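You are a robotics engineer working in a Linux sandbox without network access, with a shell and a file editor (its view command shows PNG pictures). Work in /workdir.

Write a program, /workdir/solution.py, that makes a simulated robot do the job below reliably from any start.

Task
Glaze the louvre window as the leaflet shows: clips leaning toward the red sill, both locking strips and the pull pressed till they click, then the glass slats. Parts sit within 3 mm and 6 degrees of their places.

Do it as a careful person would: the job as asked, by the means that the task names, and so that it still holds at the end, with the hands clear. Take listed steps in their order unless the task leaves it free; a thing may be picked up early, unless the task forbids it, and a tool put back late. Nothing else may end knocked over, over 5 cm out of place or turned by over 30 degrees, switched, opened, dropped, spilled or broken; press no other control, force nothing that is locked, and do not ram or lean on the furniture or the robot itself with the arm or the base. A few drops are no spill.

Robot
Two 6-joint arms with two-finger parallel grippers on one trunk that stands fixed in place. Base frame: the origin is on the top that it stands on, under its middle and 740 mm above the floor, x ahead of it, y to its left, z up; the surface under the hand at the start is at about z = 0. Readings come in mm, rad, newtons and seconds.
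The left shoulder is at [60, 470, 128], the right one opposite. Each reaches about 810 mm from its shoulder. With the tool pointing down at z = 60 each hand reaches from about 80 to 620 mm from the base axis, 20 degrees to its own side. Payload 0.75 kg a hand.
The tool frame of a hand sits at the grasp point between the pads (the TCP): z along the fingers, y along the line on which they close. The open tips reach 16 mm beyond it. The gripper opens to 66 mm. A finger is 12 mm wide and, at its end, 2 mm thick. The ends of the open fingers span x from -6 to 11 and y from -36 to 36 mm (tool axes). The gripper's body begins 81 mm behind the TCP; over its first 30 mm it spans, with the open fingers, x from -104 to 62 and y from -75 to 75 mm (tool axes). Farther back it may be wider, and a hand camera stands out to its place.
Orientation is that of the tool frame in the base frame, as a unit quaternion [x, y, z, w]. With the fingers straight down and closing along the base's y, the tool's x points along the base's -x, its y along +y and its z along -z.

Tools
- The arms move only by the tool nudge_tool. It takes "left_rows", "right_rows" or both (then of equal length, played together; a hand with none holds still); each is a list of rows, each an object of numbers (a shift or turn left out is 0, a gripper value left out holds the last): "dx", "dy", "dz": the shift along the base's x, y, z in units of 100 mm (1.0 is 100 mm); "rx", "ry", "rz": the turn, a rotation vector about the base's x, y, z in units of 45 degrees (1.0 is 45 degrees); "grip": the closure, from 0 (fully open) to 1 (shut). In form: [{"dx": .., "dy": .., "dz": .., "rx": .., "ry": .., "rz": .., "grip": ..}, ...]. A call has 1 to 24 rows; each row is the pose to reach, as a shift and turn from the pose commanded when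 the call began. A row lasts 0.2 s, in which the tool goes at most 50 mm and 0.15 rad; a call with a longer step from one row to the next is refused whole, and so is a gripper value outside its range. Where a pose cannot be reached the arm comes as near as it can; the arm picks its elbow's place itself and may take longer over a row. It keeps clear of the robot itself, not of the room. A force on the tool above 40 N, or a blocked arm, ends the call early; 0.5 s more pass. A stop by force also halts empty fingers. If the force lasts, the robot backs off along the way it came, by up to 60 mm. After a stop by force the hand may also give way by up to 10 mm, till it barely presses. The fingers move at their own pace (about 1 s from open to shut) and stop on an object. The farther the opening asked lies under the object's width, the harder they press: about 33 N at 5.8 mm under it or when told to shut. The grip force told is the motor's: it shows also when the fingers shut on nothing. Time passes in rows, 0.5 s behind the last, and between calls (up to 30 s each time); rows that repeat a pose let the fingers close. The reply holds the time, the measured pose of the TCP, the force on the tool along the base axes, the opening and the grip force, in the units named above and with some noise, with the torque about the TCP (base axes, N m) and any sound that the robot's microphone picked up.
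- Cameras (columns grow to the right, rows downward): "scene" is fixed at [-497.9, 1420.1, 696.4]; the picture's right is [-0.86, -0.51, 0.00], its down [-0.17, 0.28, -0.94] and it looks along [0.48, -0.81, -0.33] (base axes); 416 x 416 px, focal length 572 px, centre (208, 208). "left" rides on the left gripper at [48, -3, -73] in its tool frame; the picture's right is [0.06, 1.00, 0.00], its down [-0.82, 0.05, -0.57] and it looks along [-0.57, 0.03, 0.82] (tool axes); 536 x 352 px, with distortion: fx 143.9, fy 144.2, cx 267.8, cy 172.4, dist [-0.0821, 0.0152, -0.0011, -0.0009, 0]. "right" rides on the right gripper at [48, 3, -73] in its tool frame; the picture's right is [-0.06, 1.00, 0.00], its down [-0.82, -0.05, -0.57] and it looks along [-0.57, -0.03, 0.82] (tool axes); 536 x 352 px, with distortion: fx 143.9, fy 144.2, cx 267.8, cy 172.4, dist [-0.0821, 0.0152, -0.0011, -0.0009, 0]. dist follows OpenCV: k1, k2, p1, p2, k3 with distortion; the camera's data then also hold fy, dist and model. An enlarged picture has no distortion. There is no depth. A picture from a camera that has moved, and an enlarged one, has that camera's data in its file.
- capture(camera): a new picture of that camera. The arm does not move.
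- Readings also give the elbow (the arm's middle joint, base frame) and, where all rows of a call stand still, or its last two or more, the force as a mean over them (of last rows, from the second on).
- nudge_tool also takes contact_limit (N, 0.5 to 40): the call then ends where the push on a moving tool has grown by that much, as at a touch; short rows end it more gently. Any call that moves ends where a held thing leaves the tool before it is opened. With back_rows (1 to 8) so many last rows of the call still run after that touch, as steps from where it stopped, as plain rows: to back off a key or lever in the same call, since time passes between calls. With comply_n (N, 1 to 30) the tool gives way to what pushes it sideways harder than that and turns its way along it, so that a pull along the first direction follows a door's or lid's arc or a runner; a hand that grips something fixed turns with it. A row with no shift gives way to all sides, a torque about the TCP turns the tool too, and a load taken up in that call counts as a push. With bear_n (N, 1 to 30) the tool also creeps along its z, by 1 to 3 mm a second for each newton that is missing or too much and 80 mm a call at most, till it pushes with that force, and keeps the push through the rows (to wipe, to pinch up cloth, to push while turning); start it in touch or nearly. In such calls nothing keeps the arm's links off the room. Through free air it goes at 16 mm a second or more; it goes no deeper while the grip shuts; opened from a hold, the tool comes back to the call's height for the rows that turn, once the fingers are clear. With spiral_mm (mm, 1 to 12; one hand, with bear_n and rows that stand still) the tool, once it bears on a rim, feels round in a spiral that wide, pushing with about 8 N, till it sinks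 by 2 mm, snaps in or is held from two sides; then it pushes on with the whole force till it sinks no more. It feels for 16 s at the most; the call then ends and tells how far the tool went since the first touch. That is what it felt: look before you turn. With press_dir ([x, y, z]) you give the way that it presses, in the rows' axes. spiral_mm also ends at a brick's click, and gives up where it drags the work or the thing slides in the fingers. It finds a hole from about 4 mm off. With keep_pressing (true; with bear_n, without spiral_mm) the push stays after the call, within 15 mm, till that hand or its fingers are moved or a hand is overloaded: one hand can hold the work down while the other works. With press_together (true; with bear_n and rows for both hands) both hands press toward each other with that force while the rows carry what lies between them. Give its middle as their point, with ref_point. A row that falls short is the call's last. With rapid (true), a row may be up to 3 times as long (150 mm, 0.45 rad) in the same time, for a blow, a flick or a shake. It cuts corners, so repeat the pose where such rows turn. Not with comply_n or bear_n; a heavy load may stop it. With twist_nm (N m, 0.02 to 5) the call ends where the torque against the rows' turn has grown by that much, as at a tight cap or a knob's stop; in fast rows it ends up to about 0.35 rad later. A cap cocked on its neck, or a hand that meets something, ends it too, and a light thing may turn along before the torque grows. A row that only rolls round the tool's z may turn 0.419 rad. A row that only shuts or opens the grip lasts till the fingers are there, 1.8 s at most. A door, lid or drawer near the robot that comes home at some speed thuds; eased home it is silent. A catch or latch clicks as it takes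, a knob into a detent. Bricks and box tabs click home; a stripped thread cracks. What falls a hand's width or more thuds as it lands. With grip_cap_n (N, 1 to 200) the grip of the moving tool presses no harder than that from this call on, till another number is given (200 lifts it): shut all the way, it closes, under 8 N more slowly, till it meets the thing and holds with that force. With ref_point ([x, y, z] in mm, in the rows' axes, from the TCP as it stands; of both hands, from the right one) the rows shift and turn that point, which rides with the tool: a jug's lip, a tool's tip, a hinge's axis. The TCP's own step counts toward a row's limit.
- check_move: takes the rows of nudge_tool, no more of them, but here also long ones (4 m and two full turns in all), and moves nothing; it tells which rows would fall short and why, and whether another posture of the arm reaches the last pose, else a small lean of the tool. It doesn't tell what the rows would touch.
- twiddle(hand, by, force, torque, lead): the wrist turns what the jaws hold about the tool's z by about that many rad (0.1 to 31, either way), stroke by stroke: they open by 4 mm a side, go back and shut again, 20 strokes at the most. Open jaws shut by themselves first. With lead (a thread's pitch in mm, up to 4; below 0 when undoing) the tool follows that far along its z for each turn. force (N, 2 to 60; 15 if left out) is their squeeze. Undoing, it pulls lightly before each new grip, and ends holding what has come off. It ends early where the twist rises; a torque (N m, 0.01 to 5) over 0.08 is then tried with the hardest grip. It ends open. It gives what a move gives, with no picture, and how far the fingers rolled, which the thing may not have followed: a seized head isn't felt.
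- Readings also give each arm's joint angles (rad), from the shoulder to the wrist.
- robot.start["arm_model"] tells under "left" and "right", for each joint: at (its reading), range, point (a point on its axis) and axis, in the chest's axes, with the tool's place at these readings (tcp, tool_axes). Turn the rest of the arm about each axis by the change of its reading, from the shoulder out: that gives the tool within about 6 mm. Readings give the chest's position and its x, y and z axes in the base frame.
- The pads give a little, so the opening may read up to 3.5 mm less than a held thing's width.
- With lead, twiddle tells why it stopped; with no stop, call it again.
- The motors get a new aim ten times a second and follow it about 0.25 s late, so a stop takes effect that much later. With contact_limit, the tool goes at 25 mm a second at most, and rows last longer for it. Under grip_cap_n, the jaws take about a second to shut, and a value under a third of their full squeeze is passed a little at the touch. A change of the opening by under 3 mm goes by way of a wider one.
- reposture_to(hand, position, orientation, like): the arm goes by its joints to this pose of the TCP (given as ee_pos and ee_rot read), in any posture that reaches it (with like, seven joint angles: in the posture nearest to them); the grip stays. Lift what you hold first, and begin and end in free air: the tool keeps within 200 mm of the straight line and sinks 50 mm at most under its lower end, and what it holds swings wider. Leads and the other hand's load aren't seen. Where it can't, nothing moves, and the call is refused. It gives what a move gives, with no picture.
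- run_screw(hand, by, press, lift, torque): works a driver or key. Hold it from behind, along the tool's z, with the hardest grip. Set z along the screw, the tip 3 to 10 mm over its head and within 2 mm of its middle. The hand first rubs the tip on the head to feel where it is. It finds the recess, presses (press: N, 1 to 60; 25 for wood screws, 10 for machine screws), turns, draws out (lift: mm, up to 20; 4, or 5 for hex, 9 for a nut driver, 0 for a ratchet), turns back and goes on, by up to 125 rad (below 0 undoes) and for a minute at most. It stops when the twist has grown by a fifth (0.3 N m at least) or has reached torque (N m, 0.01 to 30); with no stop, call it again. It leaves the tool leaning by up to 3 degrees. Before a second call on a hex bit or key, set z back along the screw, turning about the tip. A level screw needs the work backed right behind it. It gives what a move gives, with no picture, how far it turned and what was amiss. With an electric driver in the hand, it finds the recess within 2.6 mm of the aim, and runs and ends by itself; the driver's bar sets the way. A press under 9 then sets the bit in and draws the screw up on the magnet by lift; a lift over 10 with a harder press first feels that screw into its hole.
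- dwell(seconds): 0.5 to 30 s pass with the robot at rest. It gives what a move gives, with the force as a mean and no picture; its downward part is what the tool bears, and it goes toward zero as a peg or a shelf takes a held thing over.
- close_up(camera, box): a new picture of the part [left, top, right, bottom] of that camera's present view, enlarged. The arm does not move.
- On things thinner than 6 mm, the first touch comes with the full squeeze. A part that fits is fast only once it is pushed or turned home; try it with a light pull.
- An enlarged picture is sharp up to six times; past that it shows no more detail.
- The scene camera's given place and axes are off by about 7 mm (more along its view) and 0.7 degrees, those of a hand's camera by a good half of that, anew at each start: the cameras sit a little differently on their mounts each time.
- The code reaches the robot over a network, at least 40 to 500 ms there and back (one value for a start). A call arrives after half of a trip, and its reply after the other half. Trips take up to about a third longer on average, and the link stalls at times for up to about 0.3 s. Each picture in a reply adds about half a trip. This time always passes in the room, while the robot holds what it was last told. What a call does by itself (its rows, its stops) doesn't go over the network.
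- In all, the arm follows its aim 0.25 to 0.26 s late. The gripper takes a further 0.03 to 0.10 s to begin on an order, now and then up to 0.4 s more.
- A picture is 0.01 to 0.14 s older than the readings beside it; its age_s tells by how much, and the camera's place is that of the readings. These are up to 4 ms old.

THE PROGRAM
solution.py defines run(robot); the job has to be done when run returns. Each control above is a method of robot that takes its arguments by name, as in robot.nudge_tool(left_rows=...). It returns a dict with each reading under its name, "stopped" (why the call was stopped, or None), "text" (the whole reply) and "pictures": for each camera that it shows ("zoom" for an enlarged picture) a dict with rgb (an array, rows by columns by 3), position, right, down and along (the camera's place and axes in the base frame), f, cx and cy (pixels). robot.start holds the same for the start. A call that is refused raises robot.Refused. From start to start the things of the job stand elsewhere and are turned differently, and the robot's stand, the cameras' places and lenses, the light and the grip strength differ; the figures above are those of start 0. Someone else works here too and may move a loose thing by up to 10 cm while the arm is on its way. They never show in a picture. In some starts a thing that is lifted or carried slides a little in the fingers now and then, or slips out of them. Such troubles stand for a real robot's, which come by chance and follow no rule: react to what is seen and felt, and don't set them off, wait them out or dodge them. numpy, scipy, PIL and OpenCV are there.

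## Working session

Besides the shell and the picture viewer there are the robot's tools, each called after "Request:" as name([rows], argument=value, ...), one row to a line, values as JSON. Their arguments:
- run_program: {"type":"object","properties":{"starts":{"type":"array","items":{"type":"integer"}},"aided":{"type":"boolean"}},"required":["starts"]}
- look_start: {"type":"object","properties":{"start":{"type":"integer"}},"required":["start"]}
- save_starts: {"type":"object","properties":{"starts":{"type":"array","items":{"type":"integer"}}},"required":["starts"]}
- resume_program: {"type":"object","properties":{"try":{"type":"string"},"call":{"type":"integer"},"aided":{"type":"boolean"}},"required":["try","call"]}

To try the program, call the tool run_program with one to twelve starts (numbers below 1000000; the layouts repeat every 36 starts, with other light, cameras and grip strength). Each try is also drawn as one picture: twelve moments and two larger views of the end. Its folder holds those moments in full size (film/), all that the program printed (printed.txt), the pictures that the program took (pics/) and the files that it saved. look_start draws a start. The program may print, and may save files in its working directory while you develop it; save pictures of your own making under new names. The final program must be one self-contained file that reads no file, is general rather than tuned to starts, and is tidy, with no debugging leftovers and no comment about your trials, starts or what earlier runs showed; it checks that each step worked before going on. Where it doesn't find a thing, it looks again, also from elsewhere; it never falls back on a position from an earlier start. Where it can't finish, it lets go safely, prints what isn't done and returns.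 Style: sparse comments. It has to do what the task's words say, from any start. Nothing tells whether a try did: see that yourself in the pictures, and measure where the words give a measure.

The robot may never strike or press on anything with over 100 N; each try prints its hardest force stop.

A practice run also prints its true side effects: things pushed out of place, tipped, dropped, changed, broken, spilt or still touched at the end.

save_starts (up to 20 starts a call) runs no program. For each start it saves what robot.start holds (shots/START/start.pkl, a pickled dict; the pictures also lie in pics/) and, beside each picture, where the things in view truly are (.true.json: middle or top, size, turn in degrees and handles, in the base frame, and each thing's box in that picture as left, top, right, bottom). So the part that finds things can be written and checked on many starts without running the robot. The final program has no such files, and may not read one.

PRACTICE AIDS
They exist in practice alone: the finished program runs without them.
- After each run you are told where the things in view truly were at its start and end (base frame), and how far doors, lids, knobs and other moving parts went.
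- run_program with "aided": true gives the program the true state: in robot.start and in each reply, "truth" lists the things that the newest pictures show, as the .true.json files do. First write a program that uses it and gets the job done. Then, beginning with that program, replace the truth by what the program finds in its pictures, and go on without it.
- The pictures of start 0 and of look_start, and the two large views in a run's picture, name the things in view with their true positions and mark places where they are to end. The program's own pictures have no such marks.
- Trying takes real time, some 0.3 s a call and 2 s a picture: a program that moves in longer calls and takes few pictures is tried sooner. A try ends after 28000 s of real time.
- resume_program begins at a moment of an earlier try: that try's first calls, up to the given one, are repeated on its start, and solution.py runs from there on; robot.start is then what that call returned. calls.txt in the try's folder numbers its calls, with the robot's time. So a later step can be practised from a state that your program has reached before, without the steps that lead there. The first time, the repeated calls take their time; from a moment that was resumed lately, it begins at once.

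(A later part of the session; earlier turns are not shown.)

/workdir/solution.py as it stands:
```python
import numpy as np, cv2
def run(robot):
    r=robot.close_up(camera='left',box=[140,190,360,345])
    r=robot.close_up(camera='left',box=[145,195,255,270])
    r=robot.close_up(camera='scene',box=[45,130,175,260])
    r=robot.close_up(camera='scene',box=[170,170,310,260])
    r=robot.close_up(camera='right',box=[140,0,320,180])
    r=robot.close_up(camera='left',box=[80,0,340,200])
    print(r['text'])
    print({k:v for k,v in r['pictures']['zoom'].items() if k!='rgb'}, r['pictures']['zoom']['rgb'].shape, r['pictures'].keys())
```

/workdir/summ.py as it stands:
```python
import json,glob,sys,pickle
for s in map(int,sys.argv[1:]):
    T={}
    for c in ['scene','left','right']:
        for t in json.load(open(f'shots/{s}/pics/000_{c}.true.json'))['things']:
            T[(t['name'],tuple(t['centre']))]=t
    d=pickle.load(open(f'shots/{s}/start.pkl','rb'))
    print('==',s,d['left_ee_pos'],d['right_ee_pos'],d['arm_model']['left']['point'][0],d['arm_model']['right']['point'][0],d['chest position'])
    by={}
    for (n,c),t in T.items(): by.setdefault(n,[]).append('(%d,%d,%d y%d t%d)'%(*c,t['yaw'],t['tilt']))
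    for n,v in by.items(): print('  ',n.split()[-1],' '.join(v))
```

```bash
cd /workdir; ls -R runs/004_start0; cat runs/004_start0/calls.txt; python3 summ.py $(seq 12 35) | grep -v leaflet | cut -c1-200; python3 -c "
from PIL import Image;import glob
for f in sorted(glob.glob('runs/004_start0/pics/*.png'))+['runs/004_start0/film.png']: print(f,Image.open(f).size)"
```

```text
runs/004_start0:
calls.txt
film
film.png
pics
printed.txt
solution.py

runs/004_start0/film:
00_0s.png
01_0s.png
02_0s.png
03_0s.png
04_0s.png
05_0s.png
06_1s.png
07_1s.png
08_1s.png
09_1s.png
10_1s.png
11_1s.png

runs/004_start0/pics:
000_left.json
000_left.png
000_right.json
000_right.png
000_scene.json
000_scene.png
001_zoom.json
001_zoom.png
002_zoom.json
002_zoom.png
003_zoom.json
003_zoom.png
004_zoom.json
004_zoom.png
005_zoom.json
005_zoom.png
006_zoom.json
006_zoom.png
1 0.1 s close_up
2 0.2 s close_up
3 0.3 s close_up
4 0.4 s close_up
5 0.5 s close_up
6 0.6 s close_up
== 12 [331.9, 120.2, 222.3] [316.0, -155.3, 223.6] [60.0, 470.0, -48.0] [60.0, -470.0, -48.0] [-0.1, 0.1, 127.9]
   frame (347,85,20 y0 t0)
   clip (314,-387,11 y173 t66) (381,-433,11 y-31 t66) (617,-123,11 y126 t66) (143,-202,11 y64 t66) (351,-294,16 y-48 t64) (553,-272,11 y120 t66)
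   slat (255,415,51 y-90 t0) (315,415,51 y-90 t0) (375,415,51 y-90 t0)
   strip (261,-97,16 y-92 t0) (361,-206,14 y81 t11)
   pull (145,-342,18 y-152 t0)
== 13 [333.5, 113.6, 221.5] [362.7, -207.1, 222.2] [60.0, 470.0, -48.0] [60.0, -470.0, -48.0] [-0.1, 0.1, 127.9]
   frame (353,104,20 y-87 t0)
   clip (254,-297,13 y-99 t67) (75,-206,11 y0 t66) (79,-29,11 y-165 t66) (45,-330,11 y-102 t66) (540,-275,11 y-158 t66) (420,-260,12 y-60 t63)
   slat (255,415,51 y-90 t0) (315,415,51 y-90 t0) (375,415,51 y-90 t0)
   strip (355,-108,16 y-90 t0) (355,-162,16 y-90 t0)
   pull (376,-392,18 y-161 t0)
== 14 [320.3, 148.8, 244.1] [328.2, -128.1, 222.8] [60.0, 470.0, -48.0] [60.0, -470.0, -48.0] [0.1, 0.0, 128.1]
   frame (400,73,20 y-176 t0)
   clip (99,-231,11 y122 t66) (480,-316,11 y-73 t66) (147,-128,11 y43 t66) (129,52,11 y141 t66) (298,-271,16 y-142 t64) (156,-307,11 y104 t66)
   slat (255,415,51 y-90 t0) (315,415,51 y-90 t0) (375,415,51 y-90 t0)
   strip (355,-108,16 y-90 t0) (355,-162,16 y-90 t0)
   pull (371,-209,18 y5 t0)
== 15 [344.2, 75.2, 220.9] [357.5, -215.6, 222.6] [60.0, 470.0, -48.0] [60.0, -470.0, -48.0] [0.0, 0.0, 127.9]
   frame (289,124,20 y-90 t0)
   clip (562,-62,11 y119 t66) (86,-179,11 y-55 t66) (486,-352,11 y-91 t66) (44,-324,11 y-35 t66) (464,-400,11 y-114 t66) (212,-379,11 y-114 t66)
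   slat (255,415,51 y-90 t0) (315,415,51 y-90 t0) (375,415,51 y-90 t0)
   strip (311,-54,10 y95 t180) (355,-162,16 y-90 t0)
   pull (536,-268,18 y-115 t0)
== 16 [342.3, 83.5, 221.2] [302.5, -183.0, 264.9] [60.0, 470.0, -48.0] [60.0, -470.0, -48.0] [0.1, 0.1, 127.9]
   frame (381,87,20 y-87 t0)
   clip (554,-282,11 y-60 t66) (452,-332,13 y144 t64) (380,-167,13 y-93 t64) (340,-187,12 y55 t63) (572,-364,11 y7 t66) (288,-198,11 y91 t66)
   slat (255,415,51 y-90 t0) (315,415,51 y-90 t0) (375,415,51 y-90 t0)
   strip (355,-108,16 y-90 t0) (578,-172,13 y87 t1)
   pull (409,-437,18 y36 t0)
== 17 [316.0, 157.8, 222.4] [331.6, -117.2, 221.6] [60.0, 470.0, -48.0] [60.0, -470.0, -48.0] [0.0, -0.1, 128.0]
   frame (341,106,20 y-87 t0)
   clip (150,-316,11 y-48 t66) (320,-270,14 y-74 t66) (157,-88,11 y3 t66) (322,-353,13 y93 t64) (597,-187,13 y95 t64) (624,-220,11 y144 t66)
   slat (255,415,51 y-90 t0) (315,415,51 y-90 t0) (375,415,51 y-90 t0)
   strip (538,88,10 y5 t0) (355,-162,16 y-90 t0)
   pull (490,-340,18 y-120 t0)
== 18 [332.4, 116.9, 222.7] [319.7, -149.9, 261.6] [60.0, 470.0, -48.0] [60.0, -470.0, -48.0] [-0.1, -0.1, 128.1]
   frame (264,139,20 y5 t0)
   clip (64,-162,11 y-120 t66) (567,-190,11 y103 t66) (166,-353,11 y-95 t66) (418,-302,11 y-23 t66) (140,-283,12 y129 t63) (347,-314,13 y75 t64)
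   slat (205,465,51 y-90 t0) (265,465,51 y-90 t0) (325,465,51 y-90 t0)
   strip (305,-58,16 y-90 t0) (305,-112,16 y-90 t0)
   pull (508,-109,18 y71 t0)
== 19 [325.5, 136.5, 221.7] [313.0, -163.5, 250.6] [60.0, 470.0, -48.0] [60.0, -470.0, -48.0] [0.2, -0.1, 127.9]
   frame (320,172,20 y-88 t0)
   clip (444,-226,11 y9 t66) (136,29,11 y94 t66) (519,-266,11 y8 t66) (189,-42,11 y158 t66) (559,-143,11 y-158 t66) (329,-397,11 y-73 t66)
   slat (255,465,51 y-90 t0) (315,465,51 y-90 t0) (375,465,51 y-90 t0)
   strip (145,-312,10 y72 t0) (355,-112,16 y-90 t0)
   pull (222,-213,13 y134 t90)
== 20 [277.6, 81.6, 276.5] [296.6, -193.2, 271.3] [60.0, 470.0, -48.0] [60.0, -470.0, -48.0] [-0.2, 0.1, 127.9]
   frame (399,91,20 y-89 t0)
   clip (392,-173,13 y69 t64) (490,-309,11 y-7 t66) (315,-381,11 y-108 t66) (569,-401,11 y37 t66) (551,-263,11 y3 t66) (164,-309,11 y-136 t66)
   slat (255,415,51 y-90 t0) (315,415,51 y-90 t0) (375,415,51 y-90 t0)
   strip (355,-108,16 y-90 t0) (151,173,10 y-150 t0)
   pull (542,-169,18 y28 t0)
== 21 [340.4, 92.7, 220.8] [297.3, -192.1, 280.7] [60.0, 470.0, -48.0] [60.0, -470.0, -48.0] [0.1, 0.0, 128.0]
   frame (379,85,20 y-89 t0)
   clip (562,-378,11 y52 t66) (86,-115,11 y-145 t66) (475,-257,11 y-100 t66) (348,-297,24 y-28 t48) (351,-438,11 y-68 t66) (281,-369,13 y119 t64)
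   slat (255,415,51 y-90 t0) (315,415,51 y-90 t0) (375,415,51 y-90 t0)
   strip (355,-108,16 y-90 t0) (355,-162,16 y-90 t0)
   pull (602,-140,18 y130 t0)
== 22 [341.2, 90.0, 255.3] [351.4, -225.2, 224.0] [60.0, 470.0, -48.0] [60.0, -470.0, -48.0] [0.1, -0.1, 127.9]
   frame (375,125,20 y-178 t0)
   clip (553,-270,11 y-147 t66) (573,-216,11 y53 t66) (273,-295,14 y-139 t66) (101,-204,11 y-92 t66) (312,-239,37 y140 t7) (456,-399,11 y71 t66)
   slat (255,415,51 y-90 t0) (315,415,51 y-90 t0) (375,415,51 y-90 t0)
   strip (193,-103,14 y93 t2) (355,-162,16 y-90 t0)
   pull (296,-404,18 y-96 t0)
== 23 [275.8, 222.4, 323.1] [276.6, -80.7, 274.6] [60.0, 470.0, -48.0] [60.0, -470.0, -48.0] [0.0, 0.2, 127.9]
   frame (264,140,20 y-175 t0)
   clip (299,-393,11 y4 t66) (404,-341,11 y0 t66) (214,-227,14 y-80 t66) (107,-350,11 y-43 t66) (131,-158,11 y70 t66) (489,-32,13 y152 t64)
   slat (205,465,51 y-90 t0) (265,465,51 y-90 t0) (325,465,51 y-90 t0)
   strip (305,-58,16 y-90 t0) (442,-97,14 y-90 t2)
   pull (262,-126,18 y-142 t0)
== 24 [303.0, 183.5, 269.2] [338.8, -93.2, 244.9] [60.0, 470.0, -48.0] [60.0, -470.0, -48.0] [-0.0, 0.1, 128.0]
   frame (334,149,20 y-86 t0)
   clip (357,-374,11 y12 t66) (90,-79,11 y112 t66) (473,-254,11 y60 t66) (155,-246,12 y93 t63) (413,-218,13 y108 t64) (497,-70,11 y144 t66)
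   slat (205,465,51 y-90 t0) (265,465,51 y-90 t0) (325,465,51 y-90 t0)
   strip (305,-58,16 y-90 t0) (305,-112,16 y-90 t0)
   pull (286,-207,21 y147 t0)
== 25 [352.3, 225.1, 222.5] [322.4, -143.3, 247.7] [60.0, 470.0, -48.0] [60.0, -470.0, -48.0] [0.1, 0.0, 127.9]
   frame (292,146,20 y-87 t0)
   clip (395,-353,11 y174 t66) (549,-262,11 y83 t66) (144,-150,11 y-10 t66) (325,-393,11 y34 t66) (273,-153,13 y-79 t64) (136,-309,11 y28 t66)
   slat (255,465,51 y-90 t0) (315,465,51 y-90 t0) (375,465,51 y-90 t0)
   strip (355,-58,16 y-90 t0) (355,-112,16 y-90 t0)
   pull (598,-224,18 y-68 t0)
== 26 [318.5, 153.5, 223.6] [314.8, -158.9, 223.7] [60.0, 470.0, -48.0] [60.0, -470.0, -48.0] [-0.3, 0.1, 128.0]
   frame (374,106,20 y170 t0)
   clip (353,-382,11 y-45 t66) (540,-169,11 y-107 t66) (88,-166,11 y178 t66) (289,-420,11 y67 t66) (465,-322,11 y163 t66) (609,-317,11 y97 t66)
   slat (255,415,51 y-90 t0) (315,415,51 y-90 t0) (375,415,51 y-90 t0)
   strip (355,-108,16 y-90 t0) (355,-162,16 y-90 t0)
   pull (480,-259,18 y-172 t0)
== 27 [328.2, 129.5, 221.8] [312.3, -163.9, 222.5] [60.0, 470.0, -48.0] [60.0, -470.0, -48.0] [-0.0, -0.0, 128.1]
   frame (353,87,20 y-92 t0)
   clip (425,-422,11 y33 t66) (541,-232,11 y-158 t66) (495,-360,11 y-26 t66) (225,-409,11 y-27 t66) (38,-249,11 y-47 t66) (278,-265,14 y-25 t66)
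   slat (255,415,51 y-90 t0) (315,415,51 y-90 t0) (375,415,51 y-90 t0)
   strip (355,-108,16 y-90 t0) (355,-162,16 y-90 t0)
   pull (395,-298,21 y-142 t180)
== 28 [332.3, 120.9, 264.0] [316.1, -156.8, 275.4] [60.0, 470.0, -48.0] [60.0, -470.0, -48.0] [-0.1, -0.1, 128.0]
   frame (346,102,20 y1 t0)
   clip (413,-316,12 y56 t69) (318,-210,15 y102 t68) (148,-252,11 y-68 t66) (128,-121,11 y-60 t66) (156,-355,11 y-6 t66) (615,-238,11 y-20 t66)
   slat (255,415,51 y-90 t0) (315,415,51 y-90 t0) (375,415,51 y-90 t0)
   strip (355,-108,16 y-90 t0) (355,-162,16 y-90 t0)
   pull (302,-411,18 y-27 t0)
== 29 [343.1, 77.9, 220.4] [320.8, -147.0, 222.4] [60.0, 470.0, -48.0] [60.0, -470.0, -48.0] [-0.1, -0.1, 128.1]
   frame (375,101,20 y-96 t0)
   clip (520,-122,11 y-161 t66) (99,22,11 y-25 t66) (322,-428,11 y-101 t66) (358,-104,11 y97 t66) (520,-286,11 y156 t66) (449,-203,24 y175 t40)
   slat (255,415,51 y-90 t0) (315,415,51 y-90 t0) (375,415,51 y-90 t0)
   strip (97,-200,10 y-154 t0) (355,-162,16 y-90 t0)
   pull (580,-169,18 y53 t0)
== 30 [320.0, 152.3, 278.3] [323.8, -138.5, 221.7] [60.0, 470.0, -48.0] [60.0, -470.0, -48.0] [0.0, -0.1, 128.1]
   frame (301,114,20 y-85 t0)
   clip (351,-427,11 y61 t66) (136,-200,11 y-53 t66) (484,-44,11 y-72 t66) (362,-322,13 y16 t67) (517,-302,11 y59 t66) (555,-201,11 y11 t66)
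   slat (255,415,51 y-90 t0) (315,415,51 y-90 t0) (375,415,51 y-90 t0)
   strip (220,-111,15 y90 t2) (355,-162,16 y-90 t0)
   pull (454,-406,18 y92 t0)
== 31 [334.9, 111.4, 220.9] [314.6, -159.7, 222.6] [60.0, 470.0, -48.0] [60.0, -470.0, -48.0] [-0.0, -0.0, 128.1]
   frame (361,96,20 y-90 t0)
   clip (135,144,11 y-104 t66) (378,-445,11 y38 t66) (79,-170,11 y-74 t66) (128,-277,11 y138 t66) (542,-192,11 y-12 t66) (313,-304,14 y-39 t66)
   slat (255,415,51 y-90 t0) (315,415,51 y-90 t0) (375,415,51 y-90 t0)
   strip (355,-108,16 y-90 t0) (355,-162,16 y-90 t0)
   pull (276,-372,18 y110 t0)
== 32 [314.1, 161.8, 222.2] [326.1, -133.5, 221.8] [60.0, 470.0, -48.0] [60.0, -470.0, -48.0] [0.1, 0.2, 128.1]
   frame (357,153,20 y-95 t0)
   clip (510,-279,11 y-83 t66) (487,-215,11 y103 t66) (270,-262,16 y42 t64) (44,-285,11 y-127 t66) (609,-193,11 y-60 t66) (335,-377,11 y-15 t66)
   slat (255,465,51 y-90 t0) (315,465,51 y-90 t0) (375,465,51 y-90 t0)
   strip (355,-58,16 y-90 t0) (500,-115,14 y91 t2)
== 33 [349.7, 41.7, 219.8] [373.9, -372.2, 291.7] [60.0, 470.0, -48.0] [60.0, -470.0, -48.0] [0.0, -0.0, 128.1]
   frame (402,12,20 y-90 t0)
   clip (426,-253,13 y162 t62) (114,-292,11 y-28 t66) (336,-402,16 y62 t64) (277,-255,21 y88 t60) (506,-408,11 y-7 t66) (406,-373,13 y82 t68)
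   slat (255,315,51 y-90 t0) (315,315,51 y-90 t0) (375,315,51 y-90 t0)
   strip (398,-200,16 y-86 t0) (345,-502,10 y-80 t0)
   pull (578,-333,18 y-40 t0)
== 34 [311.0, 169.5, 260.3] [330.8, -120.8, 221.8] [60.0, 470.0, -48.0] [60.0, -470.0, -48.0] [0.1, -0.1, 127.8]
   frame (331,108,20 y-86 t0)
   clip (81,-202,11 y-43 t66) (343,-431,11 y36 t66) (87,-342,11 y81 t66) (533,-189,15 y-179 t90) (363,-318,16 y19 t64) (558,-88,11 y103 t66)
   slat (255,415,51 y-90 t0) (315,415,51 y-90 t0) (375,415,51 y-90 t0)
   strip (355,-108,16 y-90 t0) (355,-162,16 y-90 t0)
   pull (529,-38,18 y-89 t0)
== 35 [351.0, 32.2, 220.1] [282.4, -213.7, 286.0] [60.0, 470.0, -48.0] [60.0, -470.0, -48.0] [-0.1, -0.0, 128.2]
   frame (389,4,20 y-83 t0)
   clip (299,-497,11 y119 t66) (499,-364,11 y-99 t66) (387,-359,16 y-125 t64) (318,-441,15 y83 t67) (566,-250,11 y-159 t66) (453,-453,13 y-175 t64)
   slat (255,315,51 y-90 t0) (315,315,51 y-90 t0) (375,315,51 y-90 t0)
   strip (99,-199,10 y-26 t0) (355,-262,16 y-90 t0)
   pull (230,-202,18 y-10 t0)
runs/004_start0/pics/000_left.png (536, 352)
runs/004_start0/pics/000_right.png (536, 352)
runs/004_start0/pics/000_scene.png (416, 416)
runs/004_start0/pics/001_zoom.png (536, 351)
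runs/004_start0/pics/002_zoom.png (536, 351)
runs/004_start0/pics/003_zoom.png (416, 416)
runs/004_start0/pics/004_zoom.png (416, 416)
runs/004_start0/pics/005_zoom.png (536, 351)
runs/004_start0/pics/006_zoom.png (536, 351)
runs/004_start0/film.png (1280, 1000)
```

View /workdir/runs/004_start0/film.png

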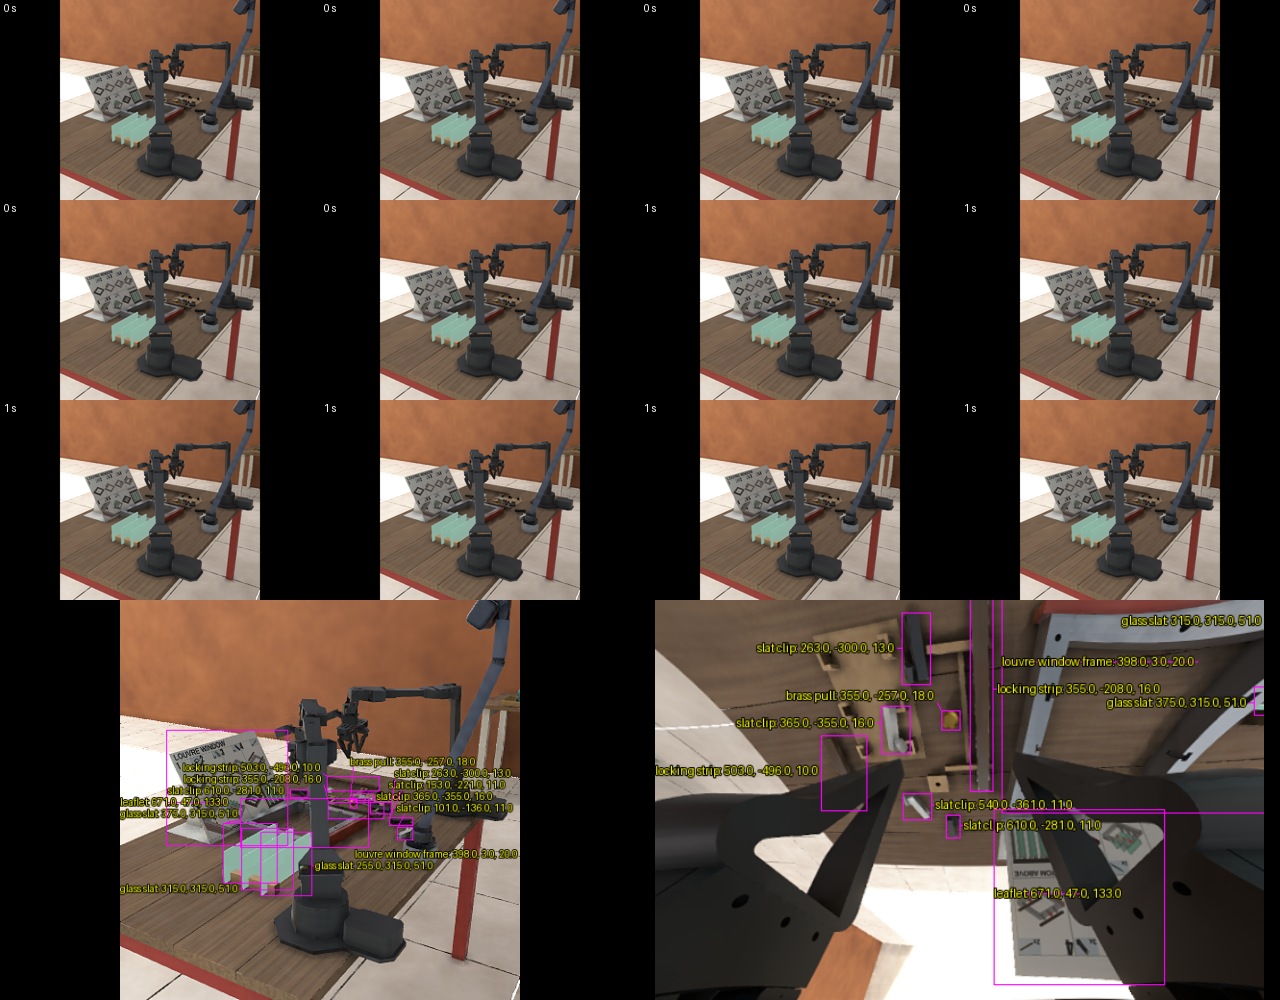

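```bash
cd /workdir; mkdir -p v; cat > mont.py <<'E'
import sys,cv2,numpy as np
# mont.py out cols scale files...
out,cols,sc=sys.argv[1],int(sys.argv[2]),float(sys.argv[3])
ims=[]
for f in sys.argv[4:]:
    rot=f.endswith('@r'); f=f.replace('@r','')
    im=cv2.imread(f)
    if rot: im=im[::-1,::-1].copy()
    im=cv2.resize(im,None,fx=sc,fy=sc,interpolation=cv2.INTER_CUBIC if sc>1 else cv2.INTER_AREA)
    cv2.putText(im,f.split('/')[-1][:-4],(3,12),0,0.4,(0,255,255),1)
    ims.append(im)
H=max(i.shape[0] for i in ims);W=max(i.shape[1] for i in ims)
rows=(len(ims)+cols-1)//cols
M=np.zeros((H*rows,W*cols,3),np.uint8)
for k,i in enumerate(ims): M[k//cols*H:k//cols*H+i.shape[0],k%cols*W:k%cols*W+i.shape[1]]=i
cv2.imwrite(out,M)
E
P=runs/004_start0/pics; python3 mont.py v/a.png 2 1.4 $P/001_zoom.png@r $P/002_zoom.png@r $P/003_zoom.png $P/004_zoom.png $P/005_zoom.png@r $P/006_zoom.png@r
```

```text
(no output)
```

View /workdir/v/a.png

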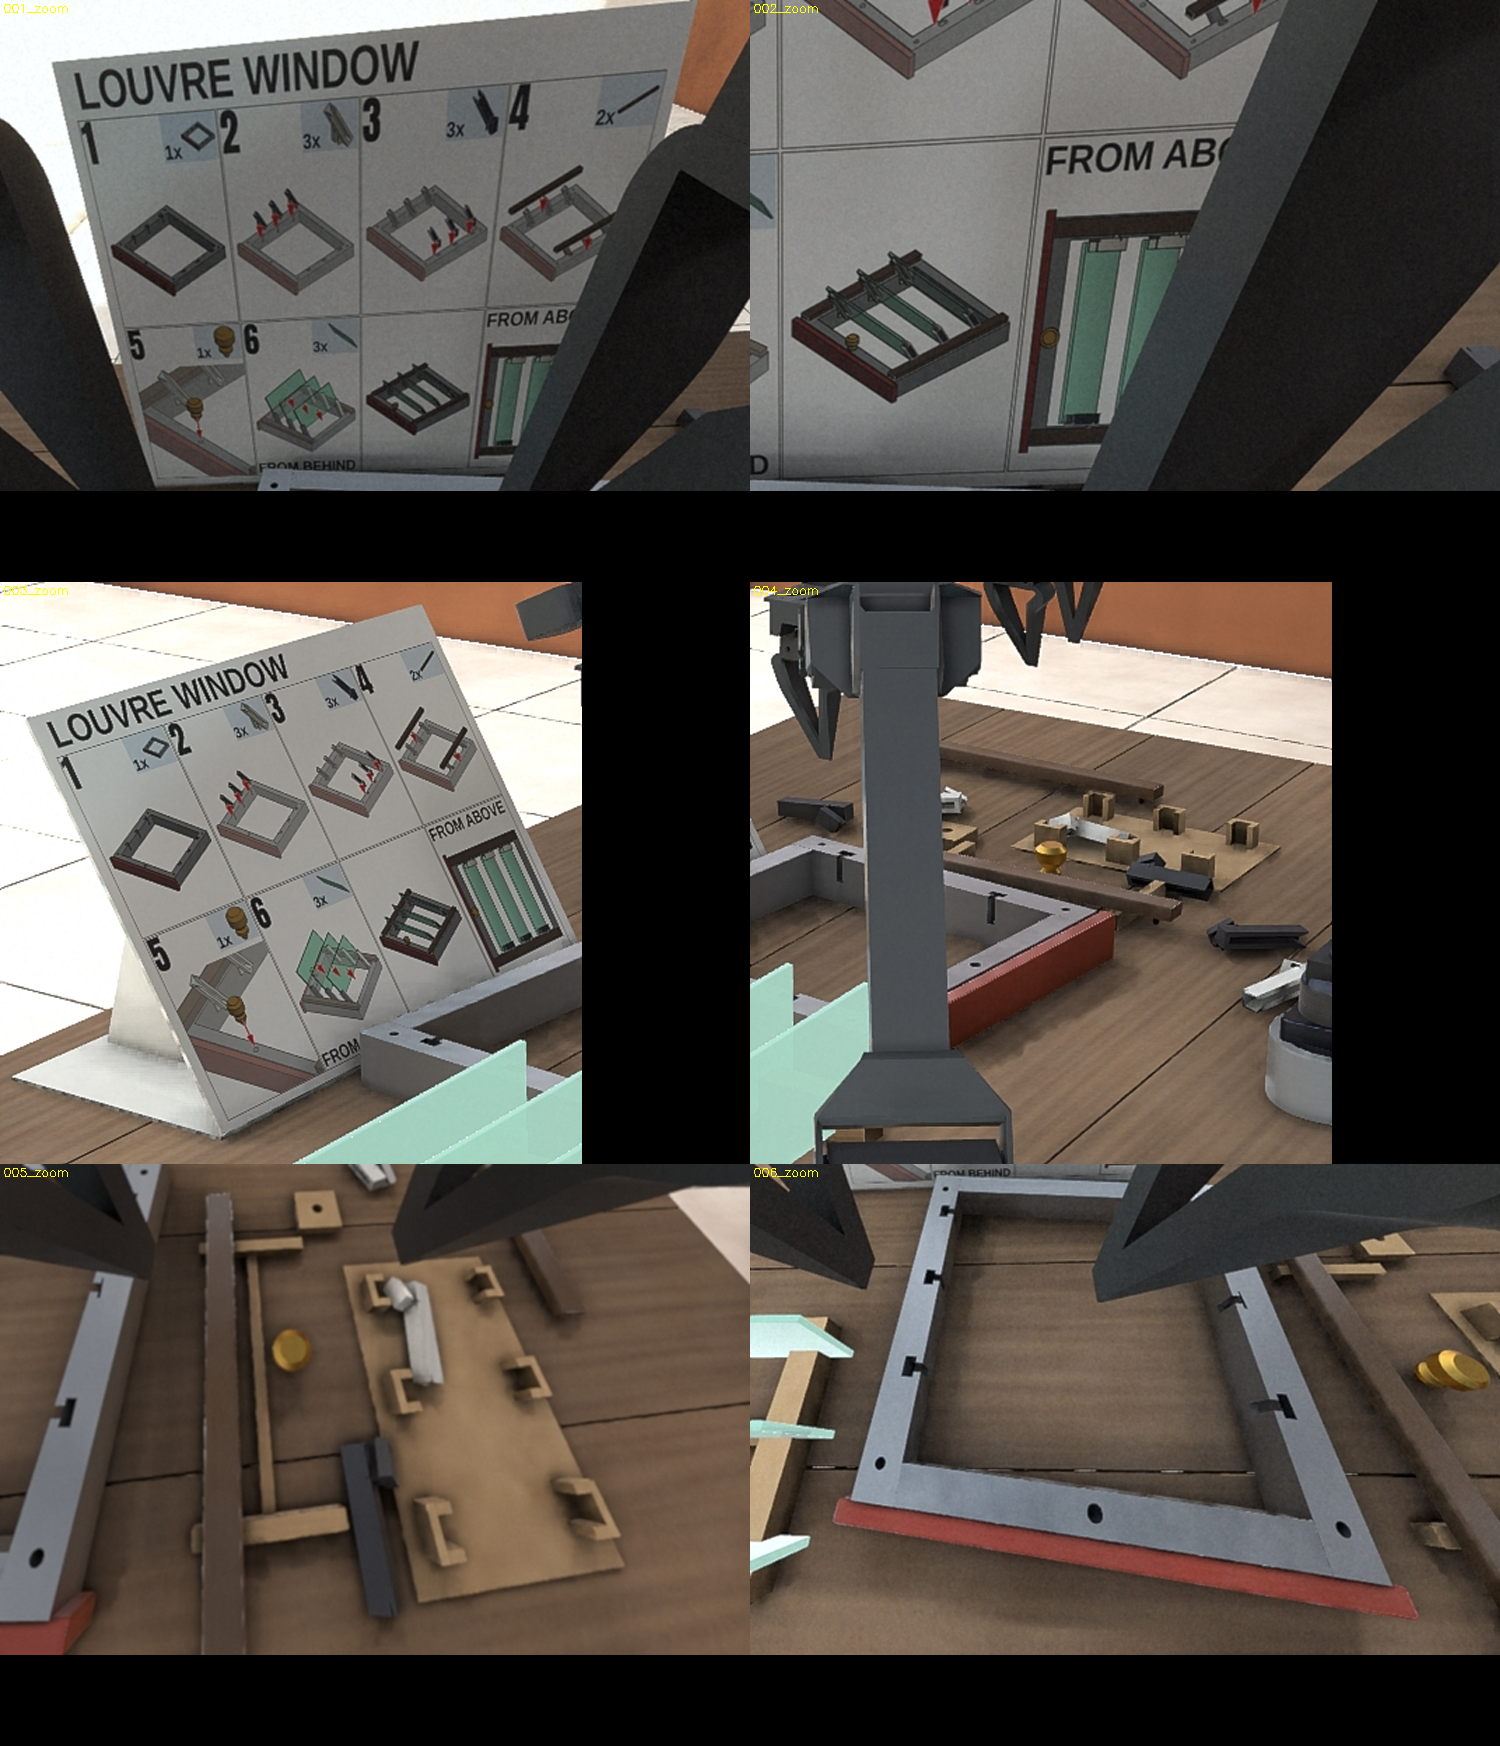

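```bash
cd /workdir; mkdir -p dev; cat > dev/base0.py <<'E'
import numpy as np, cv2, time, pickle
from scipy.spatial.transform import Rotation as Rot
np.set_printoptions(precision=2, suppress=True, linewidth=170)
def unit(v):
    v=np.asarray(v,float); return v/np.linalg.norm(v)
def rv(v): return Rot.from_rotvec(v).as_matrix()
def logR(R): return Rot.from_matrix(R).as_rotvec()
DOWN=np.diag([-1.,1,-1])
def Rz(d): return rv([0,0,np.radians(d)])
def Ry(d): return rv([0,np.radians(d),0])
def Rx(d): return rv([np.radians(d),0,0])
class Hand:
    def __init__(s,robot,name,st):
        s.robot,s.name,s.st=robot,name,st
    @property
    def p(s): return np.array(s.st['r'][s.name+'_ee_pos'],float)
    @property
    def R(s): return Rot.from_quat(s.st['r'][s.name+'_ee_rot']).as_matrix()
    def rel(s,d,w=np.zeros(3),grip=None,step=40,hold=0,**kw):
        d=np.asarray(d,float);w=np.asarray(w,float)
        n=max(1,int(np.ceil(max(np.linalg.norm(d)/step,np.linalg.norm(w)/0.14))))
        k=int(np.ceil(n/(24-hold)))
        n=int(np.ceil(n/k))
        for _ in range(k):
            rows=[]
            for i in list(range(1,n+1))+[n]*hold:
                a=i/n/k
                row=dict(zip(('dx','dy','dz'),map(float,d*a/100)));row.update(zip(('rx','ry','rz'),map(float,w*a/(np.pi/4))))
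                if grip is not None: row['grip']=grip
                rows.append(row)
            s.st['r']=s.robot.nudge_tool(**{s.name+'_rows':rows},**kw)
            if s.st['r']['stopped']: print('stopped',s.st['r']['stopped']);break
        return s.st['r']
    def go(s,p,R,**kw):
        return s.rel(np.asarray(p)-s.p,logR(R@s.R.T),**kw)
CAMP=np.array([48,0,-73.])
def zoom(robot,h,P,size):
    pic=h.st['r']['pictures'].get(h.name)
    R=h.R; sg=1 if h.name=='left' else -1
    c=h.p+R@[48,-3*sg,-73]; ri=R@unit([.06*sg,1,0]); al=R@unit([-.57,.03*sg,.82]); dn=np.cross(al,ri)
    d=np.asarray(P)-c; x,y=d@ri/(d@al),d@dn/(d@al)
    r2=x*x+y*y; k=1-.0821*r2+.0152*r2*r2
    u,v=267.8+143.9*x*k,172.4+144.2*y*k
    w=143.9*size/(d@al)/2
    box=[int(max(0,u-w*1.52)),int(max(0,v-w)),int(min(536,u+w*1.52)),int(min(352,v+w))]
    return robot.close_up(camera=h.name,box=box)
E
cat dev/base0.py - > solution.py <<'E'
def run(robot):
    st={'r':robot.start}
    L,Rr=Hand(robot,'left',st),Hand(robot,'right',st)
    print(robot.start.get('truth'))
    print([a for a in dir(robot) if not a.startswith('_')])
    t=time.time()
    r=L.go([470,47,200],Ry(-50)@DOWN)
    print(time.time()-t, r.keys(), r['pictures'].keys()); print(r['text'])
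    t=time.time()
    r=robot.capture(camera='left'); print(time.time()-t, r.keys(), r['text'])
    for y in (160,47,-60):
        L.go([480,y,240],Ry(-25)@DOWN)
        for z,x in ((190,700),(80,640)):
            zoom(robot,L,[x,y+(y-47)*.1,z],130)
    L.go([300,200,250],DOWN)
    P=np.array([540,-361,11.])
    for yaw,til in ((0,0),(0,30),(60,0),(-60,0),(100,0),(-100,0)):
        R=Rz(yaw)@Ry(-til)@DOWN
        Rr.go(P+R@[0,0,-55],R)
        print(Rr.p)
        zoom(robot,Rr,P,75)
E
```

```text
(no output)
```

Request:
run_program(starts=[0], aided=true)

```text
start 0: the program ran to its end; ended at 26 s after 24 calls; force stops 0; side effects: none; picture: runs/005_start0/film.png
truly, at the start (base frame, mm): louvre window frame middle [398.0, 3.0, 20.0], turned -96.0 degrees; slat clip middle [101.0, -136.0, 11.0], turned 156.0 degrees; slat clip middle [365.0, -355.0, 16.0], turned -100.0 degrees; slat clip middle [540.0, -361.0, 11.0], turned 109.0 degrees; slat clip middle [153.0, -221.0, 11.0], turned -42.0 degrees; slat clip middle [263.0, -300.0, 13.0], turned -90.0 degrees; slat clip middle [610.0, -281.0, 11.0], turned 90.0 degrees; glass slat middle [255.0, 315.0, 51.0], turned -90.0 degrees; glass slat middle [315.0, 315.0, 51.0], turned -90.0 degrees; glass slat middle [375.0, 315.0, 51.0], turned -90.0 degrees; locking strip middle [355.0, -208.0, 16.0], turned -90.0 degrees; locking strip middle [503.0, -496.0, 10.0], turned -92.0 degrees; brass pull middle [355.0, -257.0, 18.0], turned 30.0 degrees; leaflet middle [671.0, 47.0, 133.0], turned -90.0 degrees
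truly, at the end (base frame, mm): louvre window frame middle [398.0, 3.0, 20.0], turned -96.0 degrees; slat clip middle [101.0, -136.0, 11.0], turned 156.0 degrees; slat clip middle [365.0, -355.0, 16.0], turned -100.0 degrees; slat clip middle [540.0, -361.0, 11.0], turned 109.0 degrees; slat clip middle [153.0, -221.0, 11.0], turned -42.0 degrees; slat clip middle [263.0, -300.0, 13.0], turned -90.0 degrees; slat clip middle [610.0, -281.0, 11.0], turned 90.0 degrees; glass slat middle [255.0, 315.0, 51.0], turned -90.0 degrees; glass slat middle [315.0, 315.0, 51.0], turned -90.0 degrees; glass slat middle [375.0, 315.0, 51.0], turned -90.0 degrees; locking strip middle [355.0, -208.0, 16.0], turned -90.0 degrees; locking strip middle [503.0, -496.0, 10.0], turned -92.0 degrees; brass pull middle [355.0, -257.0, 18.0], turned 30.0 degrees; leaflet middle [671.0, 47.0, 133.0], turned -90.0 degrees
 48.0, 70.0], 'yaw': 90.0, 'tilt': 66, 'foot_top_z': [-26.0, 47.0]}, {'name': 'glass slat', 'centre': [255.0, 315.0, 51.0], 'size': [232.0, 5.0, 90.0], 'yaw': -90.0, 'tilt': 0, 'foot_top_z': [6.0, 96.0]}, {'name': 'glass slat', 'centre': [315.0, 315.0, 51.0], 'size': [232.0, 5.0, 90.0], 'yaw': -90.0, 'tilt': 0, 'foot_top_z': [6.0, 96.0]}, {'name': 'glass slat', 'centre': [375.0, 315.0, 51.0], 'size': [232.0, 5.0, 90.0], 'yaw': -90.0, 'tilt': 0, 'foot_top_z': [6.0, 96.0]}, {'name': 'locking strip', 'centre': [355.0, -208.0, 16.0], 'size': [21.0, 276.0, 20.0], 'yaw': -90.0, 'tilt': 0, 'foot_top_z': [6.0, 26.0]}, {'name': 'locking strip', 'centre': [503.0, -496.0, 10.0], 'size': [21.0, 276.0, 20.0], 'yaw': -92.0, 'tilt': 0, 'foot_top_z': [0.0, 20.0]}, {'name': 'brass pull', 'centre': [355.0, -257.0, 18.0], 'size': [26.0, 26.0, 35.0], 'yaw': 30.0, 'tilt': 0, 'foot_top_z': [0.0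, 35.0]}, {'name': 'leaflet', 'centre': [671.0, 47.0, 133.0], 'size': [420.0, 193.0, 265.0], 'yaw': -90.0, 'tilt': 0, 'foot_top_z': [0.0, 265.0]}]
['Refused', 'start']
1.959916114807129 dict_keys(['stopped', 'text', 'time_s', 'left_ee_pos', 'left_ee_rot', 'left_force', 'left_torque', 'left_gripper_width', 'left_gripper_force', 'left_joint angles', 'left_elbow', 'right_ee_pos', 'right_ee_rot', 'right_force', 'right_torque', 'right_gripper_width', 'right_gripper_force', 'right_joint angles', 'right_elbow', "left joints allow a turn about the tool's z of", 'chest position', 'chest axes', 'truth', 'pictures']) dict_keys([])
time_s: 2.0
left_ee_pos: [471.0, 49.8, 199.1]
left_ee_rot: [0.004, 0.908, 0.001, 0.418]
left_force: [5.0, -4.8, 2.2]
left_torque: [0.09, 0.11, 0.01]
left_gripper_width: 65.9
left_gripper_force: 0.1
left_joint angles: [1.018, 0.497, 0.0, 1.189, -0.82, 1.079, 1.271]
left_elbow: [162.8, 303.9, 362.9]
right_ee_pos: [347.6, -230.7, 222.9]
right_ee_rot: [-0.002, 1.0, -0.008, -0.008]
right_force: [-2.0, -2.8, -1.9]
right_torque: [0.17, -0.07, 0.04]
right_gripper_width: 65.9
right_gripper_force: 0.1
right_joint angles: [0.695, 0.063, 0.0, 1.511, -0.002, 1.59, 0.689]
right_elbow: [120.0, -420.1, 424.0]
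left joints allow a turn about the tool's z of: [4.189, -1.745]
chest position: [-0.1, 0.1, 128.0]
chest axes: [[1.0, 0.0, 0.0], [0.0, 1.0, 0.0], [0.0, 0.0, 1.0]]
2.229581117630005 dict_keys(['stopped', 'text', 'taken', 'truth', 'pictures']) taken
[ 533.5 -362.7   63.5]
[ 517.1 -361.9   54.8]
[ 536.6 -358.7   69.5]
[ 541.2 -362.5   66.6]
[ 539.4 -357.8   66.3]
[ 541.8 -359.7   65.9]
```

```bash
cd /workdir; P=runs/005_start0/pics; ls $P | grep png | tr '\n' ' '; cat runs/005_start0/calls.txt | tr '\n' ';'; F=($(ls $P/*zoom.png)); python3 mont.py v/a.png 3 1 ${F[0]}@r ${F[2]}@r ${F[4]}@r ${F[1]}@r ${F[3]}@r ${F[5]}@r;  python3 mont.py v/b.png 3 1 ${F[@]:6}
```

```text
000_left.png 000_right.png 000_scene.png 002_left.png 004_zoom.png 005_zoom.png 008_zoom.png 009_zoom.png 011_zoom.png 012_zoom.png 016_zoom.png 018_zoom.png 020_zoom.png 023_zoom.png 025_zoom.png 028_zoom.png 1 2.0 s nudge_tool;2 2.0 s capture;3 3.4 s nudge_tool;4 3.5 s close_up;5 3.6 s close_up;6 5.1 s nudge_tool;7 5.2 s close_up;8 5.3 s close_up;9 6.1 s nudge_tool;10 6.2 s close_up;11 6.3 s close_up;12 8.3 s nudge_tool;13 10.4 s nudge_tool;14 10.5 s close_up;15 11.9 s nudge_tool;16 12.0 s close_up;17 14.4 s nudge_tool;18 14.4 s close_up;19 18.2 s nudge_tool;20 18.2 s close_up;21 23.0 s nudge_tool;22 23.1 s close_up;23 26.1 s nudge_tool;24 26.2 s close_up;
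```

View /workdir/v/a.png

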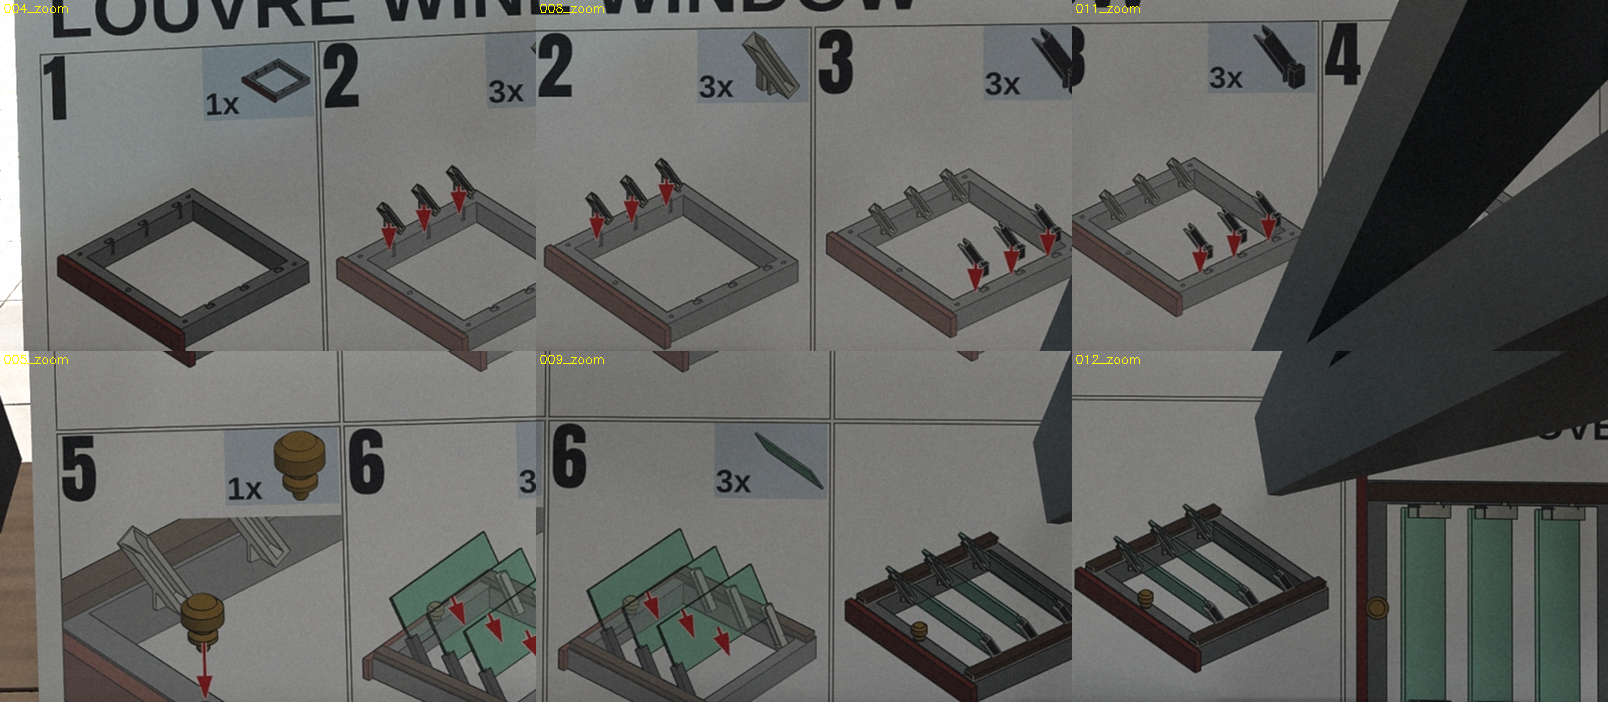

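View /workdir/v/b.png

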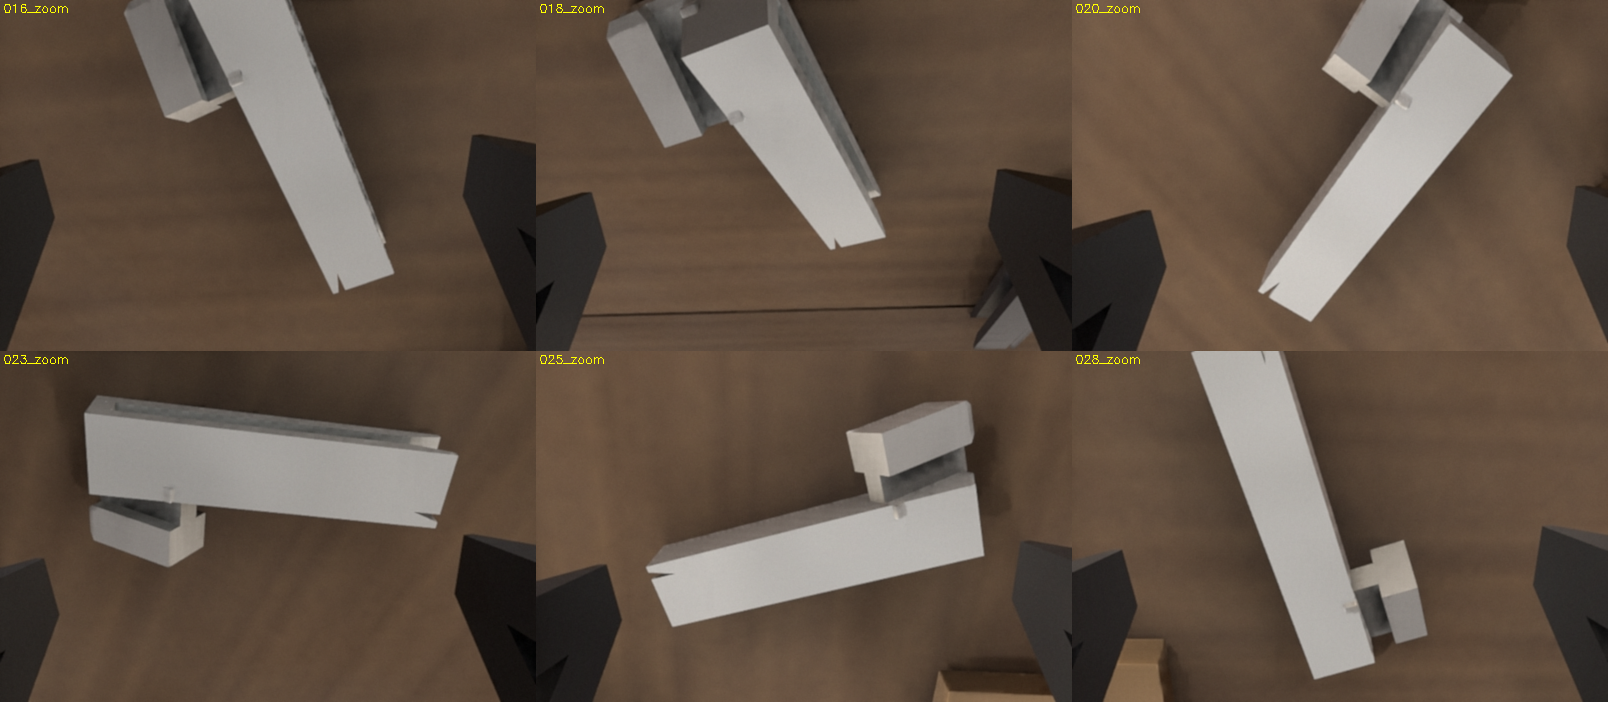

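```bash
cd /workdir; for s in 2 6 8 11 15 17 19 20 22 27 33 34; do cp shots/$s/pics/000_right.png v/r$s.png; done; python3 mont.py v/a.png 3 1 v/r{2,6,8,11,15,17,19,20,22,27,33,34}.png
cat dev/base0.py - > solution.py <<'E'
def run(robot):
    st={'r':robot.start}
    L,Rr=Hand(robot,'left',st),Hand(robot,'right',st)
    log=[]
    def shot(h,P,size):
        r=zoom(robot,h,P,size) if size else robot.capture(camera=h.name)
        log.append((h.name,{k:v for k,v in h.st['r'].items() if k not in('truth','pictures')},list(r['pictures'].values())[0]))
    L.go([300,200,250],DOWN)
    P=np.array([540,-361,11.])
    for yaw,til in ((-100,0),(-100,25),(-50,25),(0,25),(50,25),(100,25),(100,0),(20,-20),(-160,25)):
        R=Rz(yaw)@Ry(-til)@DOWN
        if yaw==-160: Rr.go(P+[0,0,100],Rz(-60)@DOWN)
        Rr.go(P+R@[-20,0,-65],R)
        shot(Rr,P,100)
    Rr.go([450,-350,150],Rz(-60)@DOWN)
    P=np.array([355,-257,18.])
    for yaw,til in ((0,30),(60,30)):
        R=Rz(yaw)@Ry(-til)@DOWN
        Rr.go(P+R@[-20,0,-75],R)
        shot(Rr,P,60)
    Rr.go([400,-400,150],DOWN)
    for P,yaw,til in (([375,-491,10],-90,35),([375,-491,10],-20,40)):
        R=Rz(yaw)@Ry(-til)@DOWN
        Rr.go(P+R@[-20,0,-75],R)
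        shot(Rr,P,60);shot(Rr,P,0)
    pickle.dump(log,open('log.pkl','wb'))
E
```

```text
(no output)
```

Request:
run_program(starts=[0])

```text
start 0: the program ran to its end; ended at 41 s after 32 calls; force stops 0; side effects: none; picture: runs/006_start0/film.png
truly, at the start (base frame, mm): louvre window frame middle [398.0, 3.0, 20.0], turned -96.0 degrees; slat clip middle [101.0, -136.0, 11.0], turned 156.0 degrees; slat clip middle [365.0, -355.0, 16.0], turned -100.0 degrees; slat clip middle [540.0, -361.0, 11.0], turned 109.0 degrees; slat clip middle [153.0, -221.0, 11.0], turned -42.0 degrees; slat clip middle [263.0, -300.0, 13.0], turned -90.0 degrees; slat clip middle [610.0, -281.0, 11.0], turned 90.0 degrees; glass slat middle [255.0, 315.0, 51.0], turned -90.0 degrees; glass slat middle [315.0, 315.0, 51.0], turned -90.0 degrees; glass slat middle [375.0, 315.0, 51.0], turned -90.0 degrees; locking strip middle [355.0, -208.0, 16.0], turned -90.0 degrees; locking strip middle [503.0, -496.0, 10.0], turned -92.0 degrees; brass pull middle [355.0, -257.0, 18.0], turned 30.0 degrees; leaflet middle [671.0, 47.0, 133.0], turned -90.0 degrees
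truly, at the end (base frame, mm): louvre window frame middle [398.0, 3.0, 20.0], turned -96.0 degrees; slat clip middle [101.0, -136.0, 11.0], turned 156.0 degrees; slat clip middle [365.0, -355.0, 16.0], turned -100.0 degrees; slat clip middle [540.0, -361.0, 11.0], turned 109.0 degrees; slat clip middle [153.0, -221.0, 11.0], turned -42.0 degrees; slat clip middle [263.0, -300.0, 13.0], turned -90.0 degrees; slat clip middle [610.0, -281.0, 11.0], turned 90.0 degrees; glass slat middle [255.0, 315.0, 51.0], turned -90.0 degrees; glass slat middle [315.0, 315.0, 51.0], turned -90.0 degrees; glass slat middle [375.0, 315.0, 51.0], turned -90.0 degrees; locking strip middle [355.0, -208.0, 16.0], turned -90.0 degrees; locking strip middle [503.0, -496.0, 10.0], turned -92.0 degrees; brass pull middle [355.0, -257.0, 18.0], turned 30.0 degrees; leaflet middle [671.0, 47.0, 133.0], turned -90.0 degrees
```

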